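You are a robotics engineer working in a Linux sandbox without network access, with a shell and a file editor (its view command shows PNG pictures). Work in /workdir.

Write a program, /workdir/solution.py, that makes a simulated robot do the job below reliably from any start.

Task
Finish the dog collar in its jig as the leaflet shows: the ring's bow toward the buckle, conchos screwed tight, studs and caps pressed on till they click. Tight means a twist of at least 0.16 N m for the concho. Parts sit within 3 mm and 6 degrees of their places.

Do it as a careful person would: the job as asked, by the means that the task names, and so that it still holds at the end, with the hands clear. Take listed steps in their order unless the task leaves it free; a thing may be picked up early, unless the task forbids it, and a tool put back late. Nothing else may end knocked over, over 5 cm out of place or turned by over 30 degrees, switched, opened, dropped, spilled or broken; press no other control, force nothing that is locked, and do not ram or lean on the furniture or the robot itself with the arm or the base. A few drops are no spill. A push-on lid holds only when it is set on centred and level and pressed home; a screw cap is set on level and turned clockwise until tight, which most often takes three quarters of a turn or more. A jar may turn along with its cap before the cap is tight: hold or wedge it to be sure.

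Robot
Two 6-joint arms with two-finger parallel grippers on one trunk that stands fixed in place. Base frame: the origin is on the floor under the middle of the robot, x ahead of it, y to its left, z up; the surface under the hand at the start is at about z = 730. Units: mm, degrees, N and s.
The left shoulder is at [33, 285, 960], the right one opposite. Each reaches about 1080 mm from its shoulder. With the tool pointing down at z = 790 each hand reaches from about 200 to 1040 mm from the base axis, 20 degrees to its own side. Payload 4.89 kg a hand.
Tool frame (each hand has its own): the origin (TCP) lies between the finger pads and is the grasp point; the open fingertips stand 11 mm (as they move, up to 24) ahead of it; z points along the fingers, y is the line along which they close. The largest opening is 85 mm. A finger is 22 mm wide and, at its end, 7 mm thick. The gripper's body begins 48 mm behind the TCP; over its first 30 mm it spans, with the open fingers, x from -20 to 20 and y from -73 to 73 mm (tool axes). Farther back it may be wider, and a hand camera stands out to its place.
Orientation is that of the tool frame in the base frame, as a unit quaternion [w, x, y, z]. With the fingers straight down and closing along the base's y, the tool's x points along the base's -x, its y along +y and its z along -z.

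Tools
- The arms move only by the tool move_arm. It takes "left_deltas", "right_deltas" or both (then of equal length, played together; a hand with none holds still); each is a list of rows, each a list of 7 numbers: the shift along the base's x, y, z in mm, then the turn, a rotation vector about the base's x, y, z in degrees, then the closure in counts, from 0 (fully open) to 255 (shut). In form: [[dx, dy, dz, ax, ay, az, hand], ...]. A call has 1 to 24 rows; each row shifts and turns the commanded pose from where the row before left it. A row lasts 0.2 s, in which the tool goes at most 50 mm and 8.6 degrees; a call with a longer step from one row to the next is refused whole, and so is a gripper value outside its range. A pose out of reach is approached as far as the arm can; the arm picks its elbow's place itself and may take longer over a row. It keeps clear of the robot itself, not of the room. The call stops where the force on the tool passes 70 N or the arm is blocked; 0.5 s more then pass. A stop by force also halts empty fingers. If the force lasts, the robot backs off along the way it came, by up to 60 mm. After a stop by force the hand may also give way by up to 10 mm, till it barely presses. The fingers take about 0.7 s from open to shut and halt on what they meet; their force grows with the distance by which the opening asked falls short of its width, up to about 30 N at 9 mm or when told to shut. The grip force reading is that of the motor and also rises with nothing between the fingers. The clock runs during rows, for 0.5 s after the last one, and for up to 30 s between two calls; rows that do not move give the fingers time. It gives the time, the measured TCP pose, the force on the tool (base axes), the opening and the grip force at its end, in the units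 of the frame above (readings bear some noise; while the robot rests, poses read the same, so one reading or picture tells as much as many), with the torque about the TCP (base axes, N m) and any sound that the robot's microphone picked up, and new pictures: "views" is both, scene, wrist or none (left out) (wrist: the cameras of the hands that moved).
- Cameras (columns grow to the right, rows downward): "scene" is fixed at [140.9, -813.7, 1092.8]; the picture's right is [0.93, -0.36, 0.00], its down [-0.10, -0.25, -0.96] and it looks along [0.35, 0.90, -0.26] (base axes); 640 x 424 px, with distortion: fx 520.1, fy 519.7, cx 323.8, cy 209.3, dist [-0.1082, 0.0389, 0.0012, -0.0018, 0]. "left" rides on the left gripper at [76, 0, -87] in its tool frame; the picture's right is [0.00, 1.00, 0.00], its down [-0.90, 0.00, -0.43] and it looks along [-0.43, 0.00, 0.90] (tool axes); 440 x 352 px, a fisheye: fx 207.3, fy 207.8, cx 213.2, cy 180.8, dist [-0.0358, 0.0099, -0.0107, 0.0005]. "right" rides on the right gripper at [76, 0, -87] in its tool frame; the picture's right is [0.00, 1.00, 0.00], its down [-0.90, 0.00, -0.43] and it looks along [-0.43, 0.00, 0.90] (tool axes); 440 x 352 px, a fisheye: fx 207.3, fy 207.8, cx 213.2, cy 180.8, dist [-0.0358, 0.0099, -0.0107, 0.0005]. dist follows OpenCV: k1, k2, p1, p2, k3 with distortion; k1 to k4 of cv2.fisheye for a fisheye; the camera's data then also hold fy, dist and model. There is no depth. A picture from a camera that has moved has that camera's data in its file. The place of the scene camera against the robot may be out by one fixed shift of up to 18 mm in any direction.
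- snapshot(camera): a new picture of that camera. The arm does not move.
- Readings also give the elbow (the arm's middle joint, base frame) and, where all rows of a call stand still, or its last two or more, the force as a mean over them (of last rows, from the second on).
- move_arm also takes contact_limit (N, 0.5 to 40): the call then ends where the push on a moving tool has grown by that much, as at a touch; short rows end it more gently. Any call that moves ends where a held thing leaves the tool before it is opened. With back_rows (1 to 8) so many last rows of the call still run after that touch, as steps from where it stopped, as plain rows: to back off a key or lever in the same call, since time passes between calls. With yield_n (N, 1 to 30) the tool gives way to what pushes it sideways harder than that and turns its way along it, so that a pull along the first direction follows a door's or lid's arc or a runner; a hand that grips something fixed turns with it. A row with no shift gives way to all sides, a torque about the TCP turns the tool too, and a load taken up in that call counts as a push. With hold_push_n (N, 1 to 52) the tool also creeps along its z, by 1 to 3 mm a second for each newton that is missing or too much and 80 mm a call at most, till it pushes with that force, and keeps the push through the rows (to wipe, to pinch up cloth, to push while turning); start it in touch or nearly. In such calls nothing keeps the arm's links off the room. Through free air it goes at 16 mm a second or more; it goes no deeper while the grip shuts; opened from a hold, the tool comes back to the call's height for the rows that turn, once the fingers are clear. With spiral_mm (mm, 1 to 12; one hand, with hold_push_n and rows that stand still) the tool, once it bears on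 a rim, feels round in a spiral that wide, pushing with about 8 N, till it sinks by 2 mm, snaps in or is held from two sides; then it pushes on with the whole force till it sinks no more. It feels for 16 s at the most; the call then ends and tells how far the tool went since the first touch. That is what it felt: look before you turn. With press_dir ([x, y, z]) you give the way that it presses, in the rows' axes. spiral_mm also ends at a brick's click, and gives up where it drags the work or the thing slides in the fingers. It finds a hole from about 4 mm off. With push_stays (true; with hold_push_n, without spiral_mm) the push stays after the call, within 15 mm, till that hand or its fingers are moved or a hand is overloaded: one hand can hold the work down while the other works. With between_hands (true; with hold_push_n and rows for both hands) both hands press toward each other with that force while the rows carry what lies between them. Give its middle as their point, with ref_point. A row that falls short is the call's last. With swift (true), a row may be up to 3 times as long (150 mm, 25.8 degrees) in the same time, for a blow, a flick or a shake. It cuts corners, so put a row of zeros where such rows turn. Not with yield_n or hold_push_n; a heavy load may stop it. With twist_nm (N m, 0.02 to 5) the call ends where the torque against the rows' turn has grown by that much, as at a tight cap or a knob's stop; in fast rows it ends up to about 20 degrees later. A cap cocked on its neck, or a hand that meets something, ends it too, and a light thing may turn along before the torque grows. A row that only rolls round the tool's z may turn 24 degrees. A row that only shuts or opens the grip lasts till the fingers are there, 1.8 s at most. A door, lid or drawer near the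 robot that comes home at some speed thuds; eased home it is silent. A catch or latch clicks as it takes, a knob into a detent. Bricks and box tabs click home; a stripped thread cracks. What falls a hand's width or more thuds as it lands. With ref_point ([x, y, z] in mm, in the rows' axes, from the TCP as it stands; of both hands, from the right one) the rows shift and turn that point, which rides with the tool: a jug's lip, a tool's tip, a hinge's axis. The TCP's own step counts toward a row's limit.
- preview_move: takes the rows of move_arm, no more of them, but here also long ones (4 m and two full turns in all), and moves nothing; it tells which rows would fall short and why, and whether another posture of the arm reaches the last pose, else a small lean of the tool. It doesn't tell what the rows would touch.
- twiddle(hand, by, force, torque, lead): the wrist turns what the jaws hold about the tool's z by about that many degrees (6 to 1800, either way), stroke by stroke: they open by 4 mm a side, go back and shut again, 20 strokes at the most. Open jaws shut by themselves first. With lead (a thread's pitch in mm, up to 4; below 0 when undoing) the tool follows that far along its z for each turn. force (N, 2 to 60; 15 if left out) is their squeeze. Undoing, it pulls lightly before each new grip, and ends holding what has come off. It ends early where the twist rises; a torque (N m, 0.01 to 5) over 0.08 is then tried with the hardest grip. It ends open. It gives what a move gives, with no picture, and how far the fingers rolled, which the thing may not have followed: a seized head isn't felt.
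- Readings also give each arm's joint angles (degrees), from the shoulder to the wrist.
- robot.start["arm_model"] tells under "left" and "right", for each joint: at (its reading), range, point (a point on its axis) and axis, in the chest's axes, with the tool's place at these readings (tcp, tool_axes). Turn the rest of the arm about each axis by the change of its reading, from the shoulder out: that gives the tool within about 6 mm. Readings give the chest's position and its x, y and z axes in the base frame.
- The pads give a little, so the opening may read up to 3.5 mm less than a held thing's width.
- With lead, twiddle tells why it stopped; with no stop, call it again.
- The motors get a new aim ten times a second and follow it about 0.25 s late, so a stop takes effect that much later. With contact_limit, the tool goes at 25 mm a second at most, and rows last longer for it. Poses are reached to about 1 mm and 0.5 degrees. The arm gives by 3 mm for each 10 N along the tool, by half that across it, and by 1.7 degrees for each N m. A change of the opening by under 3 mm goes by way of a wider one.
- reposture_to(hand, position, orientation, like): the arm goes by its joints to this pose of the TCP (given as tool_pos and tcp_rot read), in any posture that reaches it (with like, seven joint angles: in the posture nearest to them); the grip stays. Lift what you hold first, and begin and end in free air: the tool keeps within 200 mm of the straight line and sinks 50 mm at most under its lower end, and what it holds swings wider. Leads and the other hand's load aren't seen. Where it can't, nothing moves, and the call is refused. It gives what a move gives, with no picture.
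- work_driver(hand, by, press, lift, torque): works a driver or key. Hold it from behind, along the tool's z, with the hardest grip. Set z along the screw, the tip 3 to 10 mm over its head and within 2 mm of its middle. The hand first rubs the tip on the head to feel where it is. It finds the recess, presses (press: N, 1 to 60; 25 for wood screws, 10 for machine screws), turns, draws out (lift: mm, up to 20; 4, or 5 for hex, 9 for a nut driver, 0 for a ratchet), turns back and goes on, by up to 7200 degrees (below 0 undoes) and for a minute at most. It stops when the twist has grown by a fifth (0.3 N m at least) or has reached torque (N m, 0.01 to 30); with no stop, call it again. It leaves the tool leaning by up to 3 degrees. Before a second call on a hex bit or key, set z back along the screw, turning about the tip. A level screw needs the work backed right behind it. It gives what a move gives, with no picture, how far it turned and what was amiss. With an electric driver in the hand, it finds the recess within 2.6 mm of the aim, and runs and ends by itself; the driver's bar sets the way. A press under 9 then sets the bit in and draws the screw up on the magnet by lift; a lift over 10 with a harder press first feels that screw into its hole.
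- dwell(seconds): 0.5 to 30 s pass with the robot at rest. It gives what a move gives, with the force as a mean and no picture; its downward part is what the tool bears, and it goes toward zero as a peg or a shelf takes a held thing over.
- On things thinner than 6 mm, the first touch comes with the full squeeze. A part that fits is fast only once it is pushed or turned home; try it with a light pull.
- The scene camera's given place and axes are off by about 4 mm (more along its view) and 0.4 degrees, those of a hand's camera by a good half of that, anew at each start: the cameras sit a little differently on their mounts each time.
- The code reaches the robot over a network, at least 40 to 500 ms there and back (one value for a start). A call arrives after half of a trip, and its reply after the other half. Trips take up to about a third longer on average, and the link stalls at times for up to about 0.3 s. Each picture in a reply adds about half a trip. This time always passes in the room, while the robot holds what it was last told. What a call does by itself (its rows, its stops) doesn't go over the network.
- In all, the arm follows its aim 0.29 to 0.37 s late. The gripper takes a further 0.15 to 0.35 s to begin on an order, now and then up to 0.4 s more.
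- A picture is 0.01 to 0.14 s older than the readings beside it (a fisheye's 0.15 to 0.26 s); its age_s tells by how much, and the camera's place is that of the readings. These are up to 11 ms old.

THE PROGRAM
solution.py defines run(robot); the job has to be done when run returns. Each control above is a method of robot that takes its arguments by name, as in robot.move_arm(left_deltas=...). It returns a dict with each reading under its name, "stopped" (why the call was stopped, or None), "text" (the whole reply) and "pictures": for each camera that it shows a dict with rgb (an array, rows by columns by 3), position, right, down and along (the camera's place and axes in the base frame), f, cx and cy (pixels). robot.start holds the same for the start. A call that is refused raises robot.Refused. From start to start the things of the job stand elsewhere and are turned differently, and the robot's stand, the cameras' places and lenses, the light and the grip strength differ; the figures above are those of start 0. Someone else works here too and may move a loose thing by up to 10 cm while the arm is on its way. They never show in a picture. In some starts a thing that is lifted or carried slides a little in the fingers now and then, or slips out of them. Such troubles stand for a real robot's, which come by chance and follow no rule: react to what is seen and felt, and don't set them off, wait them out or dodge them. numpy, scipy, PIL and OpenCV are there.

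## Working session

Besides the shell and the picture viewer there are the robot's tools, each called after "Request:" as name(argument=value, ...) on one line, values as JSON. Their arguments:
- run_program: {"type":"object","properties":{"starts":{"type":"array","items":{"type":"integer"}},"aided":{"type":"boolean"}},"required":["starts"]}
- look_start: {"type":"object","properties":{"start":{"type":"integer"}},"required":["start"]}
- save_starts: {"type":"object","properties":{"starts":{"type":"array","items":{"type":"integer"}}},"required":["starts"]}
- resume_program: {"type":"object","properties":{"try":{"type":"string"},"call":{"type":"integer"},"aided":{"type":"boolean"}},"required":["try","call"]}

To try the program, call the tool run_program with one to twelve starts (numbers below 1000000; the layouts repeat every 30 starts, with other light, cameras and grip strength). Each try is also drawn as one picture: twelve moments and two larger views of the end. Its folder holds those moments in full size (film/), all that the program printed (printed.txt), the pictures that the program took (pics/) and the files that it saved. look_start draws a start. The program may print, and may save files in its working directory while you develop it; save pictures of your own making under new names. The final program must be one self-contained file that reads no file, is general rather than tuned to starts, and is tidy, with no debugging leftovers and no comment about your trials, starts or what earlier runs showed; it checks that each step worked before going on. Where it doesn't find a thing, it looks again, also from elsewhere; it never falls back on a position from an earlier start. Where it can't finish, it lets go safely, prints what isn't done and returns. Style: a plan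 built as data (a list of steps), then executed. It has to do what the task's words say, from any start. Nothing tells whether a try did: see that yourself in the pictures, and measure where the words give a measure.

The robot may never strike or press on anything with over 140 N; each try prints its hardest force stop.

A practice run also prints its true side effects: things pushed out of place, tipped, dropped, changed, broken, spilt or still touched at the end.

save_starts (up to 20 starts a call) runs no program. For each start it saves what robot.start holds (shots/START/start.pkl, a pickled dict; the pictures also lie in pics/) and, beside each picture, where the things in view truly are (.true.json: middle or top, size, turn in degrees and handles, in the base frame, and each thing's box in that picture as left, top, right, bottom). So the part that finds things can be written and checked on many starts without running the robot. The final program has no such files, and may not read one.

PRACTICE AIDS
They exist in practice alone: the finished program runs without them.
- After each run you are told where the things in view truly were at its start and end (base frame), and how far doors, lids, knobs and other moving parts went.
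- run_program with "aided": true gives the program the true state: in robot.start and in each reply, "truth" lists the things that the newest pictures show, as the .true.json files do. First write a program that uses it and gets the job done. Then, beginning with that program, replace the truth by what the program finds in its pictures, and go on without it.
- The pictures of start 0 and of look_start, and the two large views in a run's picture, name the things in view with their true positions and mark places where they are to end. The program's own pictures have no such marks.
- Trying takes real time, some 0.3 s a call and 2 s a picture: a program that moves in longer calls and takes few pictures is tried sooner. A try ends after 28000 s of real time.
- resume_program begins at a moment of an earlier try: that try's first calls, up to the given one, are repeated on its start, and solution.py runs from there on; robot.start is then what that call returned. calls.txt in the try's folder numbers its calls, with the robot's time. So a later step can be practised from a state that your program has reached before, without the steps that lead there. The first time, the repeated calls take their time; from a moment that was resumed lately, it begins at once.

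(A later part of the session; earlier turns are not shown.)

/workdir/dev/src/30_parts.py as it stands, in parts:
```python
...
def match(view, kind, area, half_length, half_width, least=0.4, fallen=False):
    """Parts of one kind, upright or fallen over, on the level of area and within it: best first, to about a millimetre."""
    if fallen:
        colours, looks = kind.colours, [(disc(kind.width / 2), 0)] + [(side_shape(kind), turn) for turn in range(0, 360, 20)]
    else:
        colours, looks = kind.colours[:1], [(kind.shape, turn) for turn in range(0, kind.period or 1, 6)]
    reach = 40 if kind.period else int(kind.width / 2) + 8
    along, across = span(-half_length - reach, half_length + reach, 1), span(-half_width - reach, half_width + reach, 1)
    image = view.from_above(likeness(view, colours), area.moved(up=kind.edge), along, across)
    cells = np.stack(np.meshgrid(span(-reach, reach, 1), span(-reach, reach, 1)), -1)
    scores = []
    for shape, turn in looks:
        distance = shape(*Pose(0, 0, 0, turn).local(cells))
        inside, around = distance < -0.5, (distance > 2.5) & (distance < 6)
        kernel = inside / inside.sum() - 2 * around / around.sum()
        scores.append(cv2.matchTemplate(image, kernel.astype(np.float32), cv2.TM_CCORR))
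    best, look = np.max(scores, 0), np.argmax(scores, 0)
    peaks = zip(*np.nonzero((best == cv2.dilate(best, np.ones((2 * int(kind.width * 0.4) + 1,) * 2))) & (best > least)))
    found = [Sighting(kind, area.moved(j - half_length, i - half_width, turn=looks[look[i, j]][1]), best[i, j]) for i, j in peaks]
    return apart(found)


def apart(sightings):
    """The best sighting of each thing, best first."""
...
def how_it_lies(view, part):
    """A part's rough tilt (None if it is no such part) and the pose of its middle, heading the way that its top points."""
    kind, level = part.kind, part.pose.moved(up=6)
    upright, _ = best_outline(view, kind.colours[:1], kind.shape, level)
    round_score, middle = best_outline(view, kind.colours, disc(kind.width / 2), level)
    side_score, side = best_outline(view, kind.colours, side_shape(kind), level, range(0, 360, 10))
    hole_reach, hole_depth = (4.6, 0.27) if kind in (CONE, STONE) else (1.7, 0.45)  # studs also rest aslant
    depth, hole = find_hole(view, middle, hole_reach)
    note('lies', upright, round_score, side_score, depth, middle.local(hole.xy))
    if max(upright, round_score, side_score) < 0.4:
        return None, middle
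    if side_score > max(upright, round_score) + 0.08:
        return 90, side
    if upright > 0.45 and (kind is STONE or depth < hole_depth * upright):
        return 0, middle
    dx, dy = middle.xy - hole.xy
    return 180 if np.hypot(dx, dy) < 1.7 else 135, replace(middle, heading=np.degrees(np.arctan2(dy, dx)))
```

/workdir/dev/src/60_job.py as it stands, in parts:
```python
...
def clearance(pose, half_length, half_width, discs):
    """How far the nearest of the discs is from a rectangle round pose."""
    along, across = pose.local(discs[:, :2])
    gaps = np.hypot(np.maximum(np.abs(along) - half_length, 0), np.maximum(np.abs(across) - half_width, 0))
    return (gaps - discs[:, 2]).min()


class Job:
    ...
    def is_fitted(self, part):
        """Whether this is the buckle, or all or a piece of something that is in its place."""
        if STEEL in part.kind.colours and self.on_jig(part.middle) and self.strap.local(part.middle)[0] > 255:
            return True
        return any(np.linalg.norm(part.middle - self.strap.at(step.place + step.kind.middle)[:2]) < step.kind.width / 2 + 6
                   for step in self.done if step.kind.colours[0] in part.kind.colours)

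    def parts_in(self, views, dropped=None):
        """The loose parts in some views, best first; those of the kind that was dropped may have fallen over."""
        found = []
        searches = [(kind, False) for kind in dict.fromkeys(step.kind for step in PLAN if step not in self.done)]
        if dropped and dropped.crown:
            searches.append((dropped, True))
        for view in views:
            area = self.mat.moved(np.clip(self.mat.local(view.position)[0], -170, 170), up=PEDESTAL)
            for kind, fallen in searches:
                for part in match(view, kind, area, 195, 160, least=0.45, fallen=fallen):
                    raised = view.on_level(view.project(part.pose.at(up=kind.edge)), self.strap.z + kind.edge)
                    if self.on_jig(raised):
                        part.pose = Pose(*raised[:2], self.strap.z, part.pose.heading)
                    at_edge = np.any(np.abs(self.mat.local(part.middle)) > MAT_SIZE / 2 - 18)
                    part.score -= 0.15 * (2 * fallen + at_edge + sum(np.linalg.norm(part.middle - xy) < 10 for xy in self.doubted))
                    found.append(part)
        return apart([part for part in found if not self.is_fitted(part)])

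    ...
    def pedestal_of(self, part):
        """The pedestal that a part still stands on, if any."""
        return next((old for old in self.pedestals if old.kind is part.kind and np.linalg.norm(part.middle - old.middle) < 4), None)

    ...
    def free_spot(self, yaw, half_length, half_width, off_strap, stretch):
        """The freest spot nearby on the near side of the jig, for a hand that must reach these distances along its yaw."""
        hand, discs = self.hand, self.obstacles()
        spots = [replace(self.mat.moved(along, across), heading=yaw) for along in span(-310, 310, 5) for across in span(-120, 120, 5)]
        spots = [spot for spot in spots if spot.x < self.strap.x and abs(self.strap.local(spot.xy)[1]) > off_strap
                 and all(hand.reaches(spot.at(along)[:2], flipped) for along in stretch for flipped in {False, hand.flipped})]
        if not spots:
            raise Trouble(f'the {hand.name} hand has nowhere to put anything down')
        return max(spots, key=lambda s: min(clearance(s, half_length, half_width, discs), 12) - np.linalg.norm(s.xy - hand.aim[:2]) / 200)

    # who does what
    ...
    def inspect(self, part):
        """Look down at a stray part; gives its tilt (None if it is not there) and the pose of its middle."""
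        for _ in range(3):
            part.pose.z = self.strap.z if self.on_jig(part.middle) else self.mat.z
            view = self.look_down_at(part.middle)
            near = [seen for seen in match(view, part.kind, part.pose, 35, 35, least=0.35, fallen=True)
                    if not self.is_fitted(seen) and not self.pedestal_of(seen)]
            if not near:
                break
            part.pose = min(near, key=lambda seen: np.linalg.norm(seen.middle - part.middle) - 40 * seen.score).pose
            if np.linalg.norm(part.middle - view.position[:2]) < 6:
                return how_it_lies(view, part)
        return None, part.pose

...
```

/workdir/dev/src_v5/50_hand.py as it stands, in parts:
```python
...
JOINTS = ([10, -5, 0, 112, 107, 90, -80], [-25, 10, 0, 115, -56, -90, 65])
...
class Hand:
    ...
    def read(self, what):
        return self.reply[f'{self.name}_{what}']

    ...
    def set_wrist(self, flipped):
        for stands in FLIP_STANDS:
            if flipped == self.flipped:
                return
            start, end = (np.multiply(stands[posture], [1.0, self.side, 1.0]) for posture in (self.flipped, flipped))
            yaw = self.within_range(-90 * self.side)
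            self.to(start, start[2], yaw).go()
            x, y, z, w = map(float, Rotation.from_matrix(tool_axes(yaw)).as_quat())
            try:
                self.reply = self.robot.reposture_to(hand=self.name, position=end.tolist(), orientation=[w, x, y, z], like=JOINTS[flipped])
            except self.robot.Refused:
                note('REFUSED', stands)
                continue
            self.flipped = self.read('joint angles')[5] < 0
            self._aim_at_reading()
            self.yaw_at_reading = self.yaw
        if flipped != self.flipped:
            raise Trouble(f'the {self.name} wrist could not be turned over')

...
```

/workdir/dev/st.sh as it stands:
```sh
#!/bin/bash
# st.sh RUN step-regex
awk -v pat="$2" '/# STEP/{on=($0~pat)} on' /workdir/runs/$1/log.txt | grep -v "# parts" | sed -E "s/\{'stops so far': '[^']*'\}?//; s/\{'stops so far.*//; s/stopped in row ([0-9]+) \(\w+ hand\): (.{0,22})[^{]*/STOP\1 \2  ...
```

```bash
cd /workdir; dev/st.sh 034_start14 "cone at -36" 125 | awk '/LIES None/{on=1} on' | grep -v "settle\|fit_strap" | head -16; dev/st.sh 034_start14 "cone at -36" 125 | grep -B5 "LIES None" ; python3 dev/c13.py
```

```text
 # LIES None <305.50 61.50 750.49 h-90.0>
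126 446.5 l locate_place/look n12 p[434.8 -165.8 813.4] e[-90.0 0.0 -0.2] w23.0 PIC37
127 451.0 l locate/look n13 p[271.2 10.2 813.8] e[-90.5 0.0 -0.2] w23.0 PIC38
 # pinpoint <303.02 63.21 752.49 h90.0>
128 453.4 l locate/look n7 p[300.7 -12.7 813.9] e[-90.5 0.0 -0.2] w23.0 PIC39
 # pinpoint <304.58 62.65 752.49 h90.0>
129 456.0 l _pick2/pick/feel_down n7 p[305.4 61.6 804.0] e[-90.5 0.0 -0.2] w0.0 
130 459.5 l _pick2/pick/feel_down n22 {cl3} p[304.8 63.3 782.6] e[-90.5 0.0 -0.2] w0.0 STOP14 the force on the tool {'stopped
 # felt 1.16
131 462.2 l _pick2/pick/feel_down n9 p[304.1 62.4 785.9] e[-90.5 -0.1 -0.2] w22.7 
132 464.5 l _pick2/pick/feel_down n7 {cl4} p[304.4 62.7 770.6] e[-90.5 -0.1 -0.2] w22.7 
133 466.0 l bring/_pick2/pick n1 p[304.4 62.6 771.3] e[-90.5 -0.1 -0.2] w14.1 
 # origin [0.16 0.14 25.65]
135 472.8 l bring/set_on/feel_down n8 {cl5} p[435.8 -89.4 791.7] e[-90.5 -0.1 -0.2] w13.9 STOP5 the force on the tool {'stopp
 # lowered 4.76 [-0.17 0.30]
138 477.6 l bring/set_on/feel_down n8 {cl5} p[436.7 -88.5 791.5] e[-90.5 -0.1 -0.2] w13.9 STOP6 the force on the tool {'stopp
123 435.5 l stands_upright/tip_out/feel_down n24 p[305.5 42.5 773.3] e[-89.9 -0.1 59.9] w13.6 
124 437.2 l stands_upright/tip_out/feel_down n4 {cl4} p[304.4 42.0 767.0] e[-89.9 -0.1 59.9] w13.6 
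125 442.9 l inspect/look n22 p[302.9 -14.8 813.3] e[-90.0 0.0 -0.2] w23.0 PIC36
 # lies 0.33 0.33 0.38 0.43 [0.00 2.00]
 # TRUTH left False [[cone stud [302.00 63.00 750.00] 124]]
 # LIES None <305.50 61.50 750.49 h-90.0>
14 stone 121 90 [0.05 0.54 0.68 0.31]
83 stone 118 90 [0.04 0.4  0.56 0.16]
190 cone 124 180 [0.59 0.63 0.6  0.64]
212 cone 124 None [0.33 0.33 0.38 0.44]
221 4
```

View /tmp/o.png

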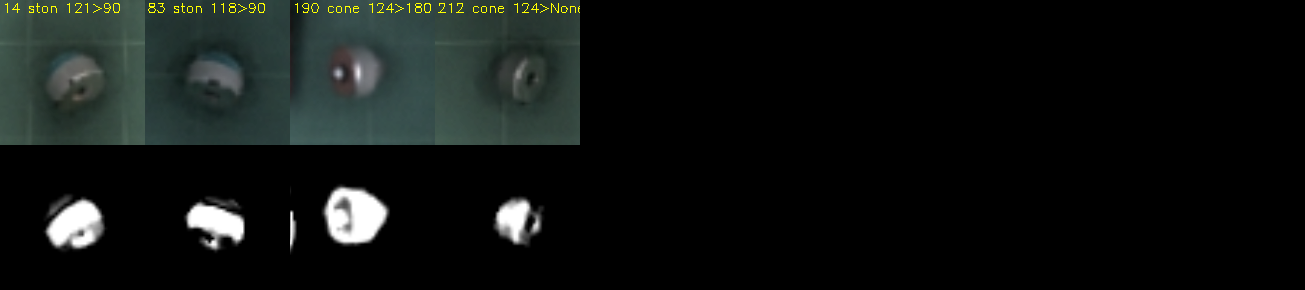

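```bash
cd /workdir/dev; python3 - <<'E'
def sub(f,a,b):
    s=open(f).read(); assert s.count(a)==1,(f,a,s.count(a)); open(f,'w').write(s.replace(a,b))
j='src/60_job.py'
sub('src/30_parts.py',"side_score) < 0.4:","side_score) < 0.3:")
sub('src/30_parts.py',"max(upright, round_score) + 0.08","max(upright, round_score, 0.37) + 0.08")
sub(j,"and not self.pedestal_of(seen)]","and not self.is_pedestal(seen)]")
sub(j,"""                    found.append(part)
""","""                    if not self.is_fitted(part) and not (fallen and self.is_pedestal(part)):
                        found.append(part)
""")
sub(j,"return apart([part for part in found if not self.is_fitted(part)])","return apart(found)")
sub(j,"""    def parts_in(""","""    def is_pedestal(self, seen):
        return any(np.linalg.norm(seen.middle - old.middle) < 5 for old in self.pedestals)

    def parts_in(""")
sub(j,"""        return max(spots, key=lambda s: min(clearance(s, half_length, half_width, discs), 12) - np.linalg.norm(s.xy - hand.aim[:2]) / 200)
""","""
        def worth(spot):
            return min(clearance(spot, half_length, half_width, discs), 12) - np.linalg.norm(spot.xy - hand.aim[:2]) / 200

        return max(spots, key=worth)
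""")
sub('src/50_hand.py',"""                self.reply = self.robot.reposture_to(hand=self.name, position=end.tolist(), orientation=[w, x, y, z], like=JOINTS[flipped])
""","""                self.reply = self.robot.reposture_to(hand=self.name, position=end.tolist(), orientation=[w, x, y, z],
                                                     like=JOINTS[flipped])
""")
E
python3 c13.py; rm -rf src_v5; cp -r src src_v5; ./build.sh final; md5sum ../solution.py; cp ../solution.py final_v5.py; python3 -c "
print([(n,n%30) for n in (607,613,639,640,656,674,681,705,713,722)])"
```

```text
14 stone 121 90 [0.05 0.54 0.68 0.31]
83 stone 118 90 [0.04 0.4  0.56 0.16]
190 cone 124 180 [0.59 0.63 0.6  0.64]
221 3
1305 ../solution.py
9e31fd4f6861b590ab74cf4e19b8505d  ../solution.py
[(607, 7), (613, 13), (639, 9), (640, 10), (656, 26), (674, 14), (681, 21), (705, 15), (713, 23), (722, 2)]
```

Request:
run_program(starts=[607,613,639,640,656,674,681,705,713,722])

```text
start 607: the program ran to its end; ended at 846 s after 291 calls; force stops 0; side effects: none; picture: runs/035_start607/film.png
truly, at the start (base frame, mm): dee ring middle [340.0, 331.0, 755.0], turned -90.0 degrees; ring keeper middle [270.0, 326.0, 757.0], turned -90.0 degrees; leather rosette middle [340.0, 46.0, 754.0], turned -90.0 degrees; leather rosette middle [340.0, -24.0, 754.0], turned -90.0 degrees; leather rosette middle [340.0, -94.0, 754.0], turned -90.0 degrees; rivet cap middle [340.0, 256.0, 757.0], turned -90.0 degrees; rivet cap middle [270.0, 256.0, 757.0], turned -90.0 degrees; cone stud middle [340.0, 186.0, 759.0], turned -90.0 degrees; cone stud middle [270.0, 186.0, 759.0], turned -90.0 degrees; cone stud middle [340.0, 116.0, 759.0], turned -90.0 degrees; cone stud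 middle [270.0, 116.0, 759.0], turned -90.0 degrees; concho middle [270.0, 46.0, 758.0], turned -90.0 degrees; concho middle [270.0, -24.0, 758.0], turned -90.0 degrees; concho middle [270.0, -94.0, 758.0], turned -90.0 degrees; turquoise stud middle [340.0, -164.0, 758.0], turned -90.0 degrees; turquoise stud middle [270.0, -164.0, 758.0], turned -90.0 degrees
truly, at the end (base frame, mm): dee ring middle [434.0, 272.0, 764.0], turned -92.0 degrees; ring keeper middle [435.0, 256.0, 765.0], turned -90.0 degrees; leather rosette middle [435.0, 146.0, 763.0], turned -90.0 degrees; leather rosette middle [435.0, 46.0, 763.0], turned -92.0 degrees; leather rosette middle [435.0, -54.0, 763.0], turned -90.0 degrees; rivet cap middle [435.0, 272.0, 769.0], turned -90.0 degrees; rivet cap middle [435.0, 241.0, 769.0], turned -90.0 degrees; cone stud middle [435.0, 210.0, 768.0], turned -90.0 degrees; cone stud middle [435.0, 82.0, 768.0], turned -90.0 degrees; cone stud middle [435.0, 10.0, 768.0], turned -95.0 degrees; cone stud middle [435.0, -118.0, 768.0], turned -90.0 degrees; concho middle [435.0, 146.0, 770.0], turned -103.0 degrees; concho middle [435.0, 46.0, 770.0], turned -103.0 degrees; concho middle [435.0, -54.0, 770.0], turned -104.0 degrees; turquoise stud middle [435.0, 110.0, 767.0], turned -90.0 degrees; turquoise stud middle [435.0, 182.0, 767.0], turned -90.0 degrees
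The collar is finished.

start 613: the program ran to its end; ended at 629 s after 216 calls; force stops 0; side effects: none; picture: runs/035_start613/film.png
truly, at the start (base frame, mm): dee ring middle [390.0, 331.0, 755.0], turned -90.0 degrees; ring keeper middle [320.0, 326.0, 757.0], turned -90.0 degrees; leather rosette middle [390.0, 46.0, 754.0], turned -90.0 degrees; leather rosette middle [390.0, -24.0, 754.0], turned -90.0 degrees; leather rosette middle [390.0, -94.0, 754.0], turned -90.0 degrees; rivet cap middle [390.0, 256.0, 757.0], turned -90.0 degrees; rivet cap middle [320.0, 256.0, 757.0], turned -90.0 degrees; cone stud middle [390.0, 186.0, 759.0], turned -90.0 degrees; cone stud middle [320.0, 186.0, 759.0], turned -90.0 degrees; cone stud middle [390.0, 116.0, 759.0], turned -90.0 degrees; cone stud middle [320.0, 116.0, 759.0], turned -90.0 degrees; concho middle [320.0, 46.0, 758.0], turned -90.0 degrees; concho middle [320.0, -24.0, 758.0], turned -90.0 degrees; concho middle [320.0, -94.0, 758.0], turned -90.0 degrees; turquoise stud middle [390.0, -164.0, 758.0], turned -90.0 degrees; turquoise stud middle [320.0, -164.0, 758.0], turned -90.0 degrees
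truly, at the end (base frame, mm): dee ring middle [487.0, 273.0, 764.0], turned -93.0 degrees; ring keeper middle [485.0, 257.0, 765.0], turned -90.0 degrees; leather rosette middle [486.0, 147.0, 763.0], turned -90.0 degrees; leather rosette middle [485.0, 47.0, 763.0], turned -90.0 degrees; leather rosette middle [485.0, -53.0, 763.0], turned -89.0 degrees; rivet cap middle [486.0, 272.0, 768.0], turned -90.0 degrees; rivet cap middle [486.0, 242.0, 769.0], turned -90.0 degrees; cone stud middle [486.0, 211.0, 768.0], turned -91.0 degrees; cone stud middle [486.0, 83.0, 768.0], turned -90.0 degrees; cone stud middle [486.0, 11.0, 768.0], turned -90.0 degrees; cone stud middle [486.0, -117.0, 768.0], turned -91.0 degrees; concho middle [486.0, 147.0, 770.0], turned -106.0 degrees; concho middle [486.0, 47.0, 770.0], turned -107.0 degrees; concho middle [486.0, -53.0, 770.0], turned -110.0 degrees; turquoise stud middle [486.0, 183.0, 767.0], turned -91.0 degrees; turquoise stud middle [486.0, 111.0, 767.0], turned -91.0 degrees
The collar is finished.

start 639: the program ran to its end; ended at 665 s after 220 calls; force stops 0; side effects: none; picture: runs/035_start639/film.png
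truly, at the start (base frame, mm): dee ring middle [390.0, 181.0, 755.0], turned -90.0 degrees; ring keeper middle [320.0, 176.0, 757.0], turned -90.0 degrees; leather rosette middle [390.0, -104.0, 754.0], turned -90.0 degrees; leather rosette middle [390.0, -174.0, 754.0], turned -90.0 degrees; leather rosette middle [390.0, -244.0, 754.0], turned -90.0 degrees; rivet cap middle [390.0, 106.0, 757.0], turned -90.0 degrees; rivet cap middle [320.0, 106.0, 757.0], turned -90.0 degrees; cone stud middle [390.0, 36.0, 759.0], turned -90.0 degrees; cone stud middle [320.0, 36.0, 759.0], turned -90.0 degrees; cone stud middle [390.0, -34.0, 759.0], turned -90.0 degrees; cone stud middle [320.0, -34.0, 759.0], turned -90.0 degrees; concho middle [320.0, -104.0, 758.0], turned -90.0 degrees; concho middle [320.0, -174.0, 758.0], turned -90.0 degrees; concho middle [320.0, -244.0, 758.0], turned -90.0 degrees; turquoise stud middle [390.0, -314.0, 758.0], turned -90.0 degrees; turquoise stud middle [320.0, -314.0, 758.0], turned -90.0 degrees
truly, at the end (base frame, mm): dee ring middle [486.0, 122.0, 764.0], turned -92.0 degrees; ring keeper middle [485.0, 106.0, 765.0], turned -90.0 degrees; leather rosette middle [486.0, -4.0, 763.0], turned -90.0 degrees; leather rosette middle [485.0, -105.0, 763.0], turned -89.0 degrees; leather rosette middle [485.0, -205.0, 763.0], turned -89.0 degrees; rivet cap middle [485.0, 90.0, 769.0], turned -90.0 degrees; rivet cap middle [485.0, 121.0, 769.0], turned -90.0 degrees; cone stud middle [486.0, -68.0, 768.0], turned -90.0 degrees; cone stud middle [485.0, 60.0, 768.0], turned -89.0 degrees; cone stud middle [486.0, -140.0, 768.0], turned -90.0 degrees; cone stud middle [486.0, -268.0, 768.0], turned -89.0 degrees; concho middle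 [486.0, -4.0, 770.0], turned -107.0 degrees; concho middle [486.0, -104.0, 770.0], turned -108.0 degrees; concho middle [486.0, -204.0, 770.0], turned -105.0 degrees; turquoise stud middle [485.0, 32.0, 767.0], turned -90.0 degrees; turquoise stud middle [486.0, -40.0, 767.0], turned -90.0 degrees
The collar is finished.

start 640: the program ran to its end; ended at 661 s after 221 calls; force stops 0; side effects: none; picture: runs/035_start640/film.png
truly, at the start (base frame, mm): dee ring middle [340.0, 381.0, 755.0], turned -90.0 degrees; ring keeper middle [270.0, 376.0, 757.0], turned -90.0 degrees; leather rosette middle [340.0, 96.0, 754.0], turned -90.0 degrees; leather rosette middle [340.0, 26.0, 754.0], turned -90.0 degrees; leather rosette middle [340.0, -44.0, 754.0], turned -90.0 degrees; rivet cap middle [340.0, 306.0, 757.0], turned -90.0 degrees; rivet cap middle [270.0, 306.0, 757.0], turned -90.0 degrees; cone stud middle [340.0, 236.0, 759.0], turned -90.0 degrees; cone stud middle [270.0, 236.0, 759.0], turned -90.0 degrees; cone stud middle [340.0, 166.0, 759.0], turned -90.0 degrees; cone stud middle [270.0, 166.0, 759.0], turned -90.0 degrees; concho middle [270.0, 96.0, 758.0], turned -90.0 degrees; concho middle [270.0, 26.0, 758.0], turned -90.0 degrees; concho middle [270.0, -44.0, 758.0], turned -90.0 degrees; turquoise stud middle [340.0, -114.0, 758.0], turned -90.0 degrees; turquoise stud middle [270.0, -114.0, 758.0], turned -90.0 degrees
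truly, at the end (base frame, mm): dee ring middle [435.0, 321.0, 764.0], turned -91.0 degrees; ring keeper middle [435.0, 305.0, 765.0], turned -90.0 degrees; leather rosette middle [435.0, 195.0, 763.0], turned -91.0 degrees; leather rosette middle [435.0, 94.0, 763.0], turned -91.0 degrees; leather rosette middle [435.0, -6.0, 763.0], turned -90.0 degrees; rivet cap middle [435.0, 320.0, 769.0], turned -90.0 degrees; rivet cap middle [435.0, 289.0, 769.0], turned -91.0 degrees; cone stud middle [435.0, 259.0, 768.0], turned -91.0 degrees; cone stud middle [435.0, 131.0, 768.0], turned -90.0 degrees; cone stud middle [435.0, 59.0, 768.0], turned -90.0 degrees; cone stud middle [435.0, -69.0, 768.0], turned -90.0 degrees; concho middle [435.0, 195.0, 770.0], turned -109.0 degrees; concho middle [435.0, 95.0, 770.0], turned -107.0 degrees; concho middle [435.0, -5.0, 770.0], turned -109.0 degrees; turquoise stud middle [435.0, 231.0, 767.0], turned -90.0 degrees; turquoise stud middle [435.0, 159.0, 767.0], turned -90.0 degrees
The collar is finished.

start 656: the program ran to its end; ended at 559 s after 190 calls; force stops 0; side effects: none; picture: runs/035_start656/film.png
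truly, at the start (base frame, mm): dee ring middle [440.0, 231.0, 755.0], turned -90.0 degrees; ring keeper middle [370.0, 226.0, 757.0], turned -90.0 degrees; leather rosette middle [440.0, -54.0, 754.0], turned -90.0 degrees; leather rosette middle [440.0, -124.0, 754.0], turned -90.0 degrees; leather rosette middle [440.0, -194.0, 754.0], turned -90.0 degrees; rivet cap middle [440.0, 156.0, 757.0], turned -90.0 degrees; rivet cap middle [370.0, 156.0, 757.0], turned -90.0 degrees; cone stud middle [440.0, 86.0, 759.0], turned -90.0 degrees; cone stud middle [370.0, 86.0, 759.0], turned -90.0 degrees; cone stud middle [440.0, 16.0, 759.0], turned -90.0 degrees; cone stud middle [370.0, 16.0, 759.0], turned -90.0 degrees; concho middle [370.0, -54.0, 758.0], turned -90.0 degrees; concho middle [370.0, -124.0, 758.0], turned -90.0 degrees; concho middle [370.0, -194.0, 758.0], turned -90.0 degrees; turquoise stud middle [440.0, -264.0, 758.0], turned -90.0 degrees; turquoise stud middle [370.0, -264.0, 758.0], turned -90.0 degrees
truly, at the end (base frame, mm): dee ring middle [535.0, 173.0, 764.0], turned -91.0 degrees; ring keeper middle [535.0, 157.0, 765.0], turned -90.0 degrees; leather rosette middle [535.0, 47.0, 763.0], turned -89.0 degrees; leather rosette middle [535.0, -53.0, 763.0], turned -91.0 degrees; leather rosette middle [536.0, -153.0, 763.0], turned -91.0 degrees; cone stud middle [440.0, 86.0, 759.0], turned -90.0 degrees; cone stud middle [370.0, 86.0, 759.0], turned -90.0 degrees; cone stud middle [440.0, 16.0, 759.0], turned -90.0 degrees; cone stud middle [370.0, 16.0, 759.0], turned -90.0 degrees; concho middle [535.0, 47.0, 770.0], turned -109.0 degrees; concho middle [535.0, -53.0, 770.0], turned -109.0 degrees; concho middle [495.0,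 -163.0, 758.0], turned -91.0 degrees; turquoise stud middle [440.0, -264.0, 758.0], turned -90.0 degrees; turquoise stud middle [370.0, -264.0, 758.0], turned -90.0 degrees; turquoise stud middle [440.0, -334.0, 758.0], turned -90.0 degrees; turquoise stud middle [370.0, -334.0, 758.0], turned -90.0 degrees
concho at -100 mm: the concho slipped out of the fingers
concho at -100 mm: the fingers met something on the way down to the fallen concho
concho at -100 mm: the fingers met something on the way down to the fallen concho
concho at -100 mm: the fingers met something on the way down to the fallen concho
concho at -100 mm: the fingers met something on the way down to the fallen concho
concho at -100 mm: the fingers met something on the way down to the fallen concho
concho at -100 mm: the fingers met something on the way down to the fallen concho
Stopped: gave up on the concho at -100 mm. Not done: concho at -100 mm, cone at +164 mm, cone at +36 mm, cone at -36 mm, cone at -164 mm, stone at +136 mm, stone at +64 mm, stone at -64 mm, stone at -136 mm

start 674: the program ran to its end; ended at 824 s after 244 calls; force stops 0; side effects: none; picture: runs/035_start674/film.png
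truly, at the start (base frame, mm): dee ring middle [340.0, 231.0, 755.0], turned -90.0 degrees; ring keeper middle [270.0, 226.0, 757.0], turned -90.0 degrees; leather rosette middle [340.0, -54.0, 754.0], turned -90.0 degrees; leather rosette middle [340.0, -124.0, 754.0], turned -90.0 degrees; leather rosette middle [340.0, -194.0, 754.0], turned -90.0 degrees; rivet cap middle [340.0, 156.0, 757.0], turned -90.0 degrees; rivet cap middle [270.0, 156.0, 757.0], turned -90.0 degrees; cone stud middle [340.0, 86.0, 759.0], turned -90.0 degrees; cone stud middle [270.0, 86.0, 759.0], turned -90.0 degrees; cone stud middle [340.0, 16.0, 759.0], turned -90.0 degrees; cone stud middle [270.0, 16.0, 759.0], turned -90.0 degrees; concho middle [270.0, -54.0, 758.0], turned -90.0 degrees; concho middle [270.0, -124.0, 758.0], turned -90.0 degrees; concho middle [270.0, -194.0, 758.0], turned -90.0 degrees; turquoise stud middle [340.0, -264.0, 758.0], turned -90.0 degrees; turquoise stud middle [270.0, -264.0, 758.0], turned -90.0 degrees
truly, at the end (base frame, mm): dee ring middle [436.0, 170.0, 764.0], turned -91.0 degrees; ring keeper middle [435.0, 154.0, 765.0], turned -90.0 degrees; leather rosette middle [435.0, 44.0, 763.0], turned -90.0 degrees; leather rosette middle [435.0, -56.0, 763.0], turned -90.0 degrees; leather rosette middle [436.0, -156.0, 763.0], turned -90.0 degrees; rivet cap middle [435.0, 170.0, 769.0], turned -90.0 degrees; rivet cap middle [435.0, 139.0, 769.0], turned -90.0 degrees; cone stud middle [435.0, -220.0, 768.0], turned -50.0 degrees; cone stud middle [435.0, 108.0, 768.0], turned -90.0 degrees; cone stud middle [435.0, -20.0, 768.0], turned -90.0 degrees; cone stud middle [435.0, -92.0, 768.0], turned -90.0 degrees; concho middle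 [435.0, 44.0, 770.0], turned -104.0 degrees; concho middle [435.0, -56.0, 770.0], turned -105.0 degrees; concho middle [435.0, -156.0, 770.0], turned -111.0 degrees; turquoise stud middle [435.0, 80.0, 767.0], turned -90.0 degrees; turquoise stud middle [435.0, 8.0, 767.0], turned -90.0 degrees
cone at +164 mm: the cone slipped out of the fingers
The collar is finished.

start 681: the program ran to its end; ended at 588 s after 206 calls; force stops 0; side effects: none; picture: runs/035_start681/film.png
truly, at the start (base frame, mm): dee ring middle [440.0, 381.0, 755.0], turned -90.0 degrees; ring keeper middle [370.0, 376.0, 757.0], turned -90.0 degrees; leather rosette middle [440.0, 96.0, 754.0], turned -90.0 degrees; leather rosette middle [440.0, 26.0, 754.0], turned -90.0 degrees; leather rosette middle [440.0, -44.0, 754.0], turned -90.0 degrees; rivet cap middle [440.0, 306.0, 757.0], turned -90.0 degrees; rivet cap middle [370.0, 306.0, 757.0], turned -90.0 degrees; cone stud middle [440.0, 236.0, 759.0], turned -90.0 degrees; cone stud middle [370.0, 236.0, 759.0], turned -90.0 degrees; cone stud middle [440.0, 166.0, 759.0], turned -90.0 degrees; cone stud middle [370.0, 166.0, 759.0], turned -90.0 degrees; concho middle [370.0, 96.0, 758.0], turned -90.0 degrees; concho middle [370.0, 26.0, 758.0], turned -90.0 degrees; concho middle [370.0, -44.0, 758.0], turned -90.0 degrees; turquoise stud middle [440.0, -114.0, 758.0], turned -90.0 degrees; turquoise stud middle [370.0, -114.0, 758.0], turned -90.0 degrees
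truly, at the end (base frame, mm): dee ring middle [536.0, 323.0, 764.0], turned -91.0 degrees; ring keeper middle [535.0, 306.0, 765.0], turned -90.0 degrees; leather rosette middle [535.0, 196.0, 763.0], turned -90.0 degrees; leather rosette middle [535.0, 97.0, 763.0], turned -90.0 degrees; leather rosette middle [535.0, -4.0, 763.0], turned -89.0 degrees; rivet cap middle [535.0, 322.0, 769.0], turned -90.0 degrees; rivet cap middle [535.0, 291.0, 769.0], turned -90.0 degrees; cone stud middle [535.0, 260.0, 768.0], turned -91.0 degrees; cone stud middle [535.0, 132.0, 768.0], turned -90.0 degrees; cone stud middle [535.0, 60.0, 768.0], turned -91.0 degrees; cone stud middle [535.0, -68.0, 768.0], turned -91.0 degrees; concho middle [535.0, 196.0, 770.0], turned -106.0 degrees; concho middle [535.0, 96.0, 770.0], turned -102.0 degrees; concho middle [535.0, -4.0, 770.0], turned -105.0 degrees; turquoise stud middle [535.0, 160.0, 767.0], turned -90.0 degrees; turquoise stud middle [535.0, 232.0, 767.0], turned -90.0 degrees
The collar is finished.

start 705: the program ran to its end; ended at 659 s after 225 calls; force stops 0; side effects: none; picture: runs/035_start705/film.png
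truly, at the start (base frame, mm): dee ring middle [390.0, 281.0, 755.0], turned -90.0 degrees; ring keeper middle [320.0, 276.0, 757.0], turned -90.0 degrees; leather rosette middle [390.0, -4.0, 754.0], turned -90.0 degrees; leather rosette middle [390.0, -74.0, 754.0], turned -90.0 degrees; leather rosette middle [390.0, -144.0, 754.0], turned -90.0 degrees; rivet cap middle [390.0, 206.0, 757.0], turned -90.0 degrees; rivet cap middle [320.0, 206.0, 757.0], turned -90.0 degrees; cone stud middle [390.0, 136.0, 759.0], turned -90.0 degrees; cone stud middle [320.0, 136.0, 759.0], turned -90.0 degrees; cone stud middle [390.0, 66.0, 759.0], turned -90.0 degrees; cone stud middle [320.0, 66.0, 759.0], turned -90.0 degrees; concho middle [320.0, -4.0, 758.0], turned -90.0 degrees; concho middle [320.0, -74.0, 758.0], turned -90.0 degrees; concho middle [320.0, -144.0, 758.0], turned -90.0 degrees; turquoise stud middle [390.0, -214.0, 758.0], turned -90.0 degrees; turquoise stud middle [320.0, -214.0, 758.0], turned -90.0 degrees
truly, at the end (base frame, mm): dee ring middle [485.0, 221.0, 764.0], turned -91.0 degrees; ring keeper middle [485.0, 205.0, 765.0], turned -90.0 degrees; leather rosette middle [485.0, 95.0, 763.0], turned -90.0 degrees; leather rosette middle [485.0, -5.0, 763.0], turned -90.0 degrees; leather rosette middle [485.0, -105.0, 763.0], turned -89.0 degrees; rivet cap middle [485.0, 190.0, 769.0], turned -90.0 degrees; rivet cap middle [485.0, 221.0, 769.0], turned -91.0 degrees; cone stud middle [485.0, 159.0, 768.0], turned -90.0 degrees; cone stud middle [485.0, 31.0, 768.0], turned -91.0 degrees; cone stud middle [485.0, -41.0, 768.0], turned -90.0 degrees; cone stud middle [485.0, -169.0, 768.0], turned -91.0 degrees; concho middle [485.0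, 95.0, 770.0], turned -107.0 degrees; concho middle [485.0, -5.0, 770.0], turned -103.0 degrees; concho middle [485.0, -105.0, 770.0], turned -103.0 degrees; turquoise stud middle [485.0, 59.0, 767.0], turned -90.0 degrees; turquoise stud middle [485.0, 131.0, 767.0], turned -90.0 degrees
The collar is finished.

start 713: the program ran to its end; ended at 628 s after 231 calls; force stops 0; side effects: none; picture: runs/035_start713/film.png
truly, at the start (base frame, mm): dee ring middle [440.0, 281.0, 755.0], turned -90.0 degrees; ring keeper middle [370.0, 276.0, 757.0], turned -90.0 degrees; leather rosette middle [440.0, -4.0, 754.0], turned -90.0 degrees; leather rosette middle [440.0, -74.0, 754.0], turned -90.0 degrees; leather rosette middle [440.0, -144.0, 754.0], turned -90.0 degrees; rivet cap middle [440.0, 206.0, 757.0], turned -90.0 degrees; rivet cap middle [370.0, 206.0, 757.0], turned -90.0 degrees; cone stud middle [440.0, 136.0, 759.0], turned -90.0 degrees; cone stud middle [370.0, 136.0, 759.0], turned -90.0 degrees; cone stud middle [440.0, 66.0, 759.0], turned -90.0 degrees; cone stud middle [370.0, 66.0, 759.0], turned -90.0 degrees; concho middle [370.0, -4.0, 758.0], turned -90.0 degrees; concho middle [370.0, -74.0, 758.0], turned -90.0 degrees; concho middle [370.0, -144.0, 758.0], turned -90.0 degrees; turquoise stud middle [440.0, -214.0, 758.0], turned -90.0 degrees; turquoise stud middle [370.0, -214.0, 758.0], turned -90.0 degrees
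truly, at the end (base frame, mm): dee ring middle [537.0, 221.0, 764.0], turned -91.0 degrees; ring keeper middle [535.0, 205.0, 765.0], turned -90.0 degrees; leather rosette middle [536.0, 95.0, 763.0], turned -90.0 degrees; leather rosette middle [536.0, -5.0, 763.0], turned -90.0 degrees; leather rosette middle [536.0, -105.0, 763.0], turned -90.0 degrees; rivet cap middle [536.0, 190.0, 769.0], turned -90.0 degrees; rivet cap middle [536.0, 221.0, 768.0], turned -90.0 degrees; cone stud middle [536.0, 159.0, 768.0], turned -90.0 degrees; cone stud middle [536.0, 31.0, 768.0], turned -89.0 degrees; cone stud middle [536.0, -41.0, 768.0], turned -90.0 degrees; cone stud middle [536.0, -169.0, 768.0], turned -90.0 degrees; concho middle [536.0, 95.0, 770.0], turned -106.0 degrees; concho middle [536.0, -5.0, 770.0], turned -105.0 degrees; concho middle [536.0, -105.0, 770.0], turned -105.0 degrees; turquoise stud middle [536.0, 59.0, 767.0], turned -90.0 degrees; turquoise stud middle [536.0, 131.0, 767.0], turned -90.0 degrees
The collar is finished.

start 722: the program ran to its end; ended at 700 s after 222 calls; force stops 0; side effects: none; picture: runs/035_start722/film.png
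truly, at the start (base frame, mm): dee ring middle [340.0, 281.0, 755.0], turned -90.0 degrees; ring keeper middle [270.0, 276.0, 757.0], turned -90.0 degrees; leather rosette middle [340.0, -4.0, 754.0], turned -90.0 degrees; leather rosette middle [340.0, -74.0, 754.0], turned -90.0 degrees; leather rosette middle [340.0, -144.0, 754.0], turned -90.0 degrees; rivet cap middle [340.0, 206.0, 757.0], turned -90.0 degrees; rivet cap middle [270.0, 206.0, 757.0], turned -90.0 degrees; cone stud middle [340.0, 136.0, 759.0], turned -90.0 degrees; cone stud middle [270.0, 136.0, 759.0], turned -90.0 degrees; cone stud middle [340.0, 66.0, 759.0], turned -90.0 degrees; cone stud middle [270.0, 66.0, 759.0], turned -90.0 degrees; concho middle [270.0, -4.0, 758.0], turned -90.0 degrees; concho middle [270.0, -74.0, 758.0], turned -90.0 degrees; concho middle [270.0, -144.0, 758.0], turned -90.0 degrees; turquoise stud middle [340.0, -214.0, 758.0], turned -90.0 degrees; turquoise stud middle [270.0, -214.0, 758.0], turned -90.0 degrees
truly, at the end (base frame, mm): dee ring middle [435.0, 224.0, 764.0], turned -91.0 degrees; ring keeper middle [436.0, 207.0, 765.0], turned -90.0 degrees; leather rosette middle [436.0, 97.0, 763.0], turned -89.0 degrees; leather rosette middle [436.0, -3.0, 763.0], turned -89.0 degrees; leather rosette middle [435.0, -103.0, 763.0], turned -90.0 degrees; rivet cap middle [435.0, 192.0, 769.0], turned -89.0 degrees; rivet cap middle [435.0, 223.0, 769.0], turned -90.0 degrees; cone stud middle [435.0, 161.0, 768.0], turned -90.0 degrees; cone stud middle [435.0, 33.0, 768.0], turned -89.0 degrees; cone stud middle [435.0, -39.0, 768.0], turned -90.0 degrees; cone stud middle [435.0, -167.0, 768.0], turned -90.0 degrees; concho middle [435.0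, 97.0, 770.0], turned -109.0 degrees; concho middle [435.0, -3.0, 770.0], turned -112.0 degrees; concho middle [435.0, -103.0, 770.0], turned -107.0 degrees; turquoise stud middle [435.0, 133.0, 767.0], turned -90.0 degrees; turquoise stud middle [435.0, -67.0, 767.0], turned -90.0 degrees
The collar is finished.
```

```bash
cd /workdir; md5sum solution.py dev/final_v5.py; ls runs | grep 035; ls runs/035_start656; ls runs/035_start656/film
```

```text
9e31fd4f6861b590ab74cf4e19b8505d  solution.py
9e31fd4f6861b590ab74cf4e19b8505d  dev/final_v5.py
035_start607
035_start613
035_start639
035_start640
035_start656
035_start674
035_start681
035_start705
035_start713
035_start722
calls.txt
film
film.png
pics
printed.txt
solution.py
00_0s.png
01_39s.png
02_65s.png
03_89s.png
04_119s.png
05_151s.png
06_192s.png
07_240s.png
08_306s.png
09_381s.png
10_474s.png
11_559s.png
```

View /workdir/runs/035_start656/film.png

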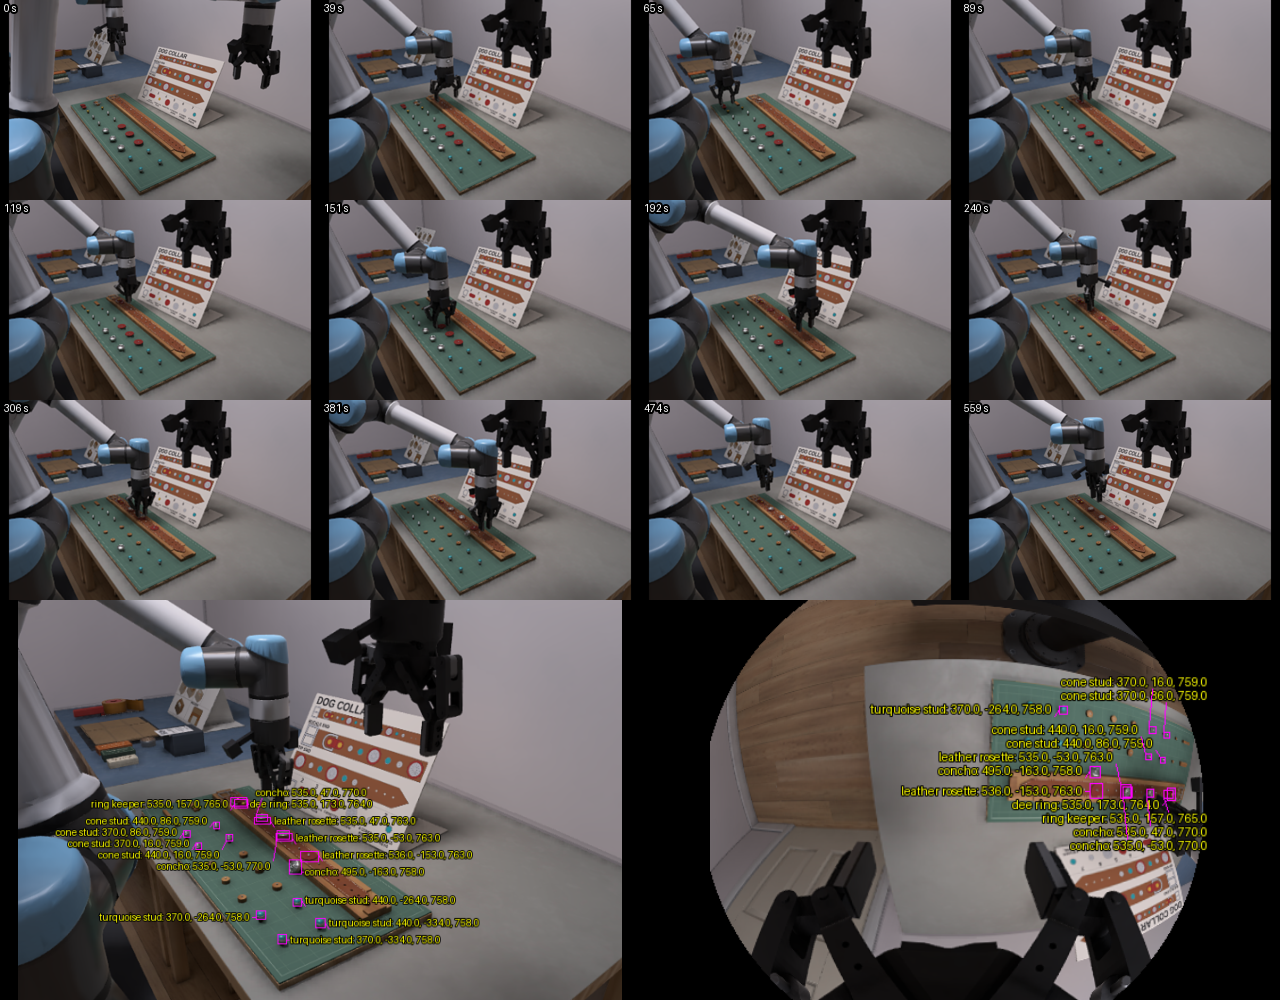

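```bash
cd /workdir; cat runs/035_start656/printed.txt; tail -80 runs/035_start656/calls.txt; ls runs/035_start656/pics | tail -30
```

```text
concho at -100 mm: the concho slipped out of the fingers
concho at -100 mm: the fingers met something on the way down to the fallen concho
concho at -100 mm: the fingers met something on the way down to the fallen concho
concho at -100 mm: the fingers met something on the way down to the fallen concho
concho at -100 mm: the fingers met something on the way down to the fallen concho
concho at -100 mm: the fingers met something on the way down to the fallen concho
concho at -100 mm: the fingers met something on the way down to the fallen concho
Stopped: gave up on the concho at -100 mm. Not done: concho at -100 mm, cone at +164 mm, cone at +36 mm, cone at -36 mm, cone at -164 mm, stone at +136 mm, stone at +64 mm, stone at -64 mm, stone at -136 mm
111 306.3 s move_arm
112 307.5 s move_arm
113 309.5 s move_arm
114 311.3 s move_arm
115 315.3 s move_arm
116 316.5 s move_arm
117 317.7 s move_arm
118 319.1 s move_arm
119 322.7 s move_arm
120 327.3 s move_arm
121 328.9 s move_arm
122 332.5 s move_arm
123 337.5 s move_arm
124 338.9 s move_arm
125 342.5 s move_arm
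126 347.5 s move_arm
127 348.9 s move_arm
128 350.9 s move_arm
129 352.1 s move_arm
130 353.3 s move_arm
131 354.5 s move_arm
132 355.7 s move_arm
133 361.3 s move_arm
134 365.4 s move_arm
135 368.4 s move_arm
136 370.4 s move_arm
137 372.0 s move_arm
138 375.8 s move_arm
139 378.0 s move_arm
140 380.4 s move_arm
141 384.4 s move_arm
142 388.1 s move_arm
143 392.8 s move_arm
144 396.9 s move_arm
145 399.3 s move_arm
146 401.7 s move_arm
147 405.1 s move_arm
148 409.2 s move_arm
149 412.8 s move_arm
150 415.9 s move_arm
151 419.1 s move_arm
152 423.9 s move_arm
153 428.1 s move_arm
154 430.5 s move_arm
155 433.7 s move_arm
156 437.1 s move_arm
157 441.2 s move_arm
158 444.9 s move_arm
159 448.6 s move_arm
160 453.2 s move_arm
161 457.3 s move_arm
162 459.8 s move_arm
163 462.2 s move_arm
164 465.6 s move_arm
165 469.8 s move_arm
166 473.4 s move_arm
167 476.5 s move_arm
168 479.6 s move_arm
169 484.6 s move_arm
170 488.7 s move_arm
171 491.1 s move_arm
172 493.5 s move_arm
173 496.9 s move_arm
174 501.0 s move_arm
175 504.6 s move_arm
176 508.3 s move_arm
177 512.9 s move_arm
178 517.1 s move_arm
179 519.5 s move_arm
180 521.9 s move_arm
181 525.3 s move_arm
182 529.4 s move_arm
183 533.0 s move_arm
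184 536.2 s move_arm
185 539.3 s move_arm
186 544.4 s move_arm
187 548.5 s move_arm
188 551.0 s move_arm
189 554.0 s move_arm
190 559.2 s move_arm
205_left.json
205_left.png
207_left.json
207_left.png
208_left.json
208_left.png
209_left.json
209_left.png
213_left.json
213_left.png
214_left.json
214_left.png
216_left.json
216_left.png
217_left.json
217_left.png
218_left.json
218_left.png
222_left.json
222_left.png
223_left.json
223_left.png
225_left.json
225_left.png
226_left.json
226_left.png
227_left.json
227_left.png
228_left.json
228_left.png
```

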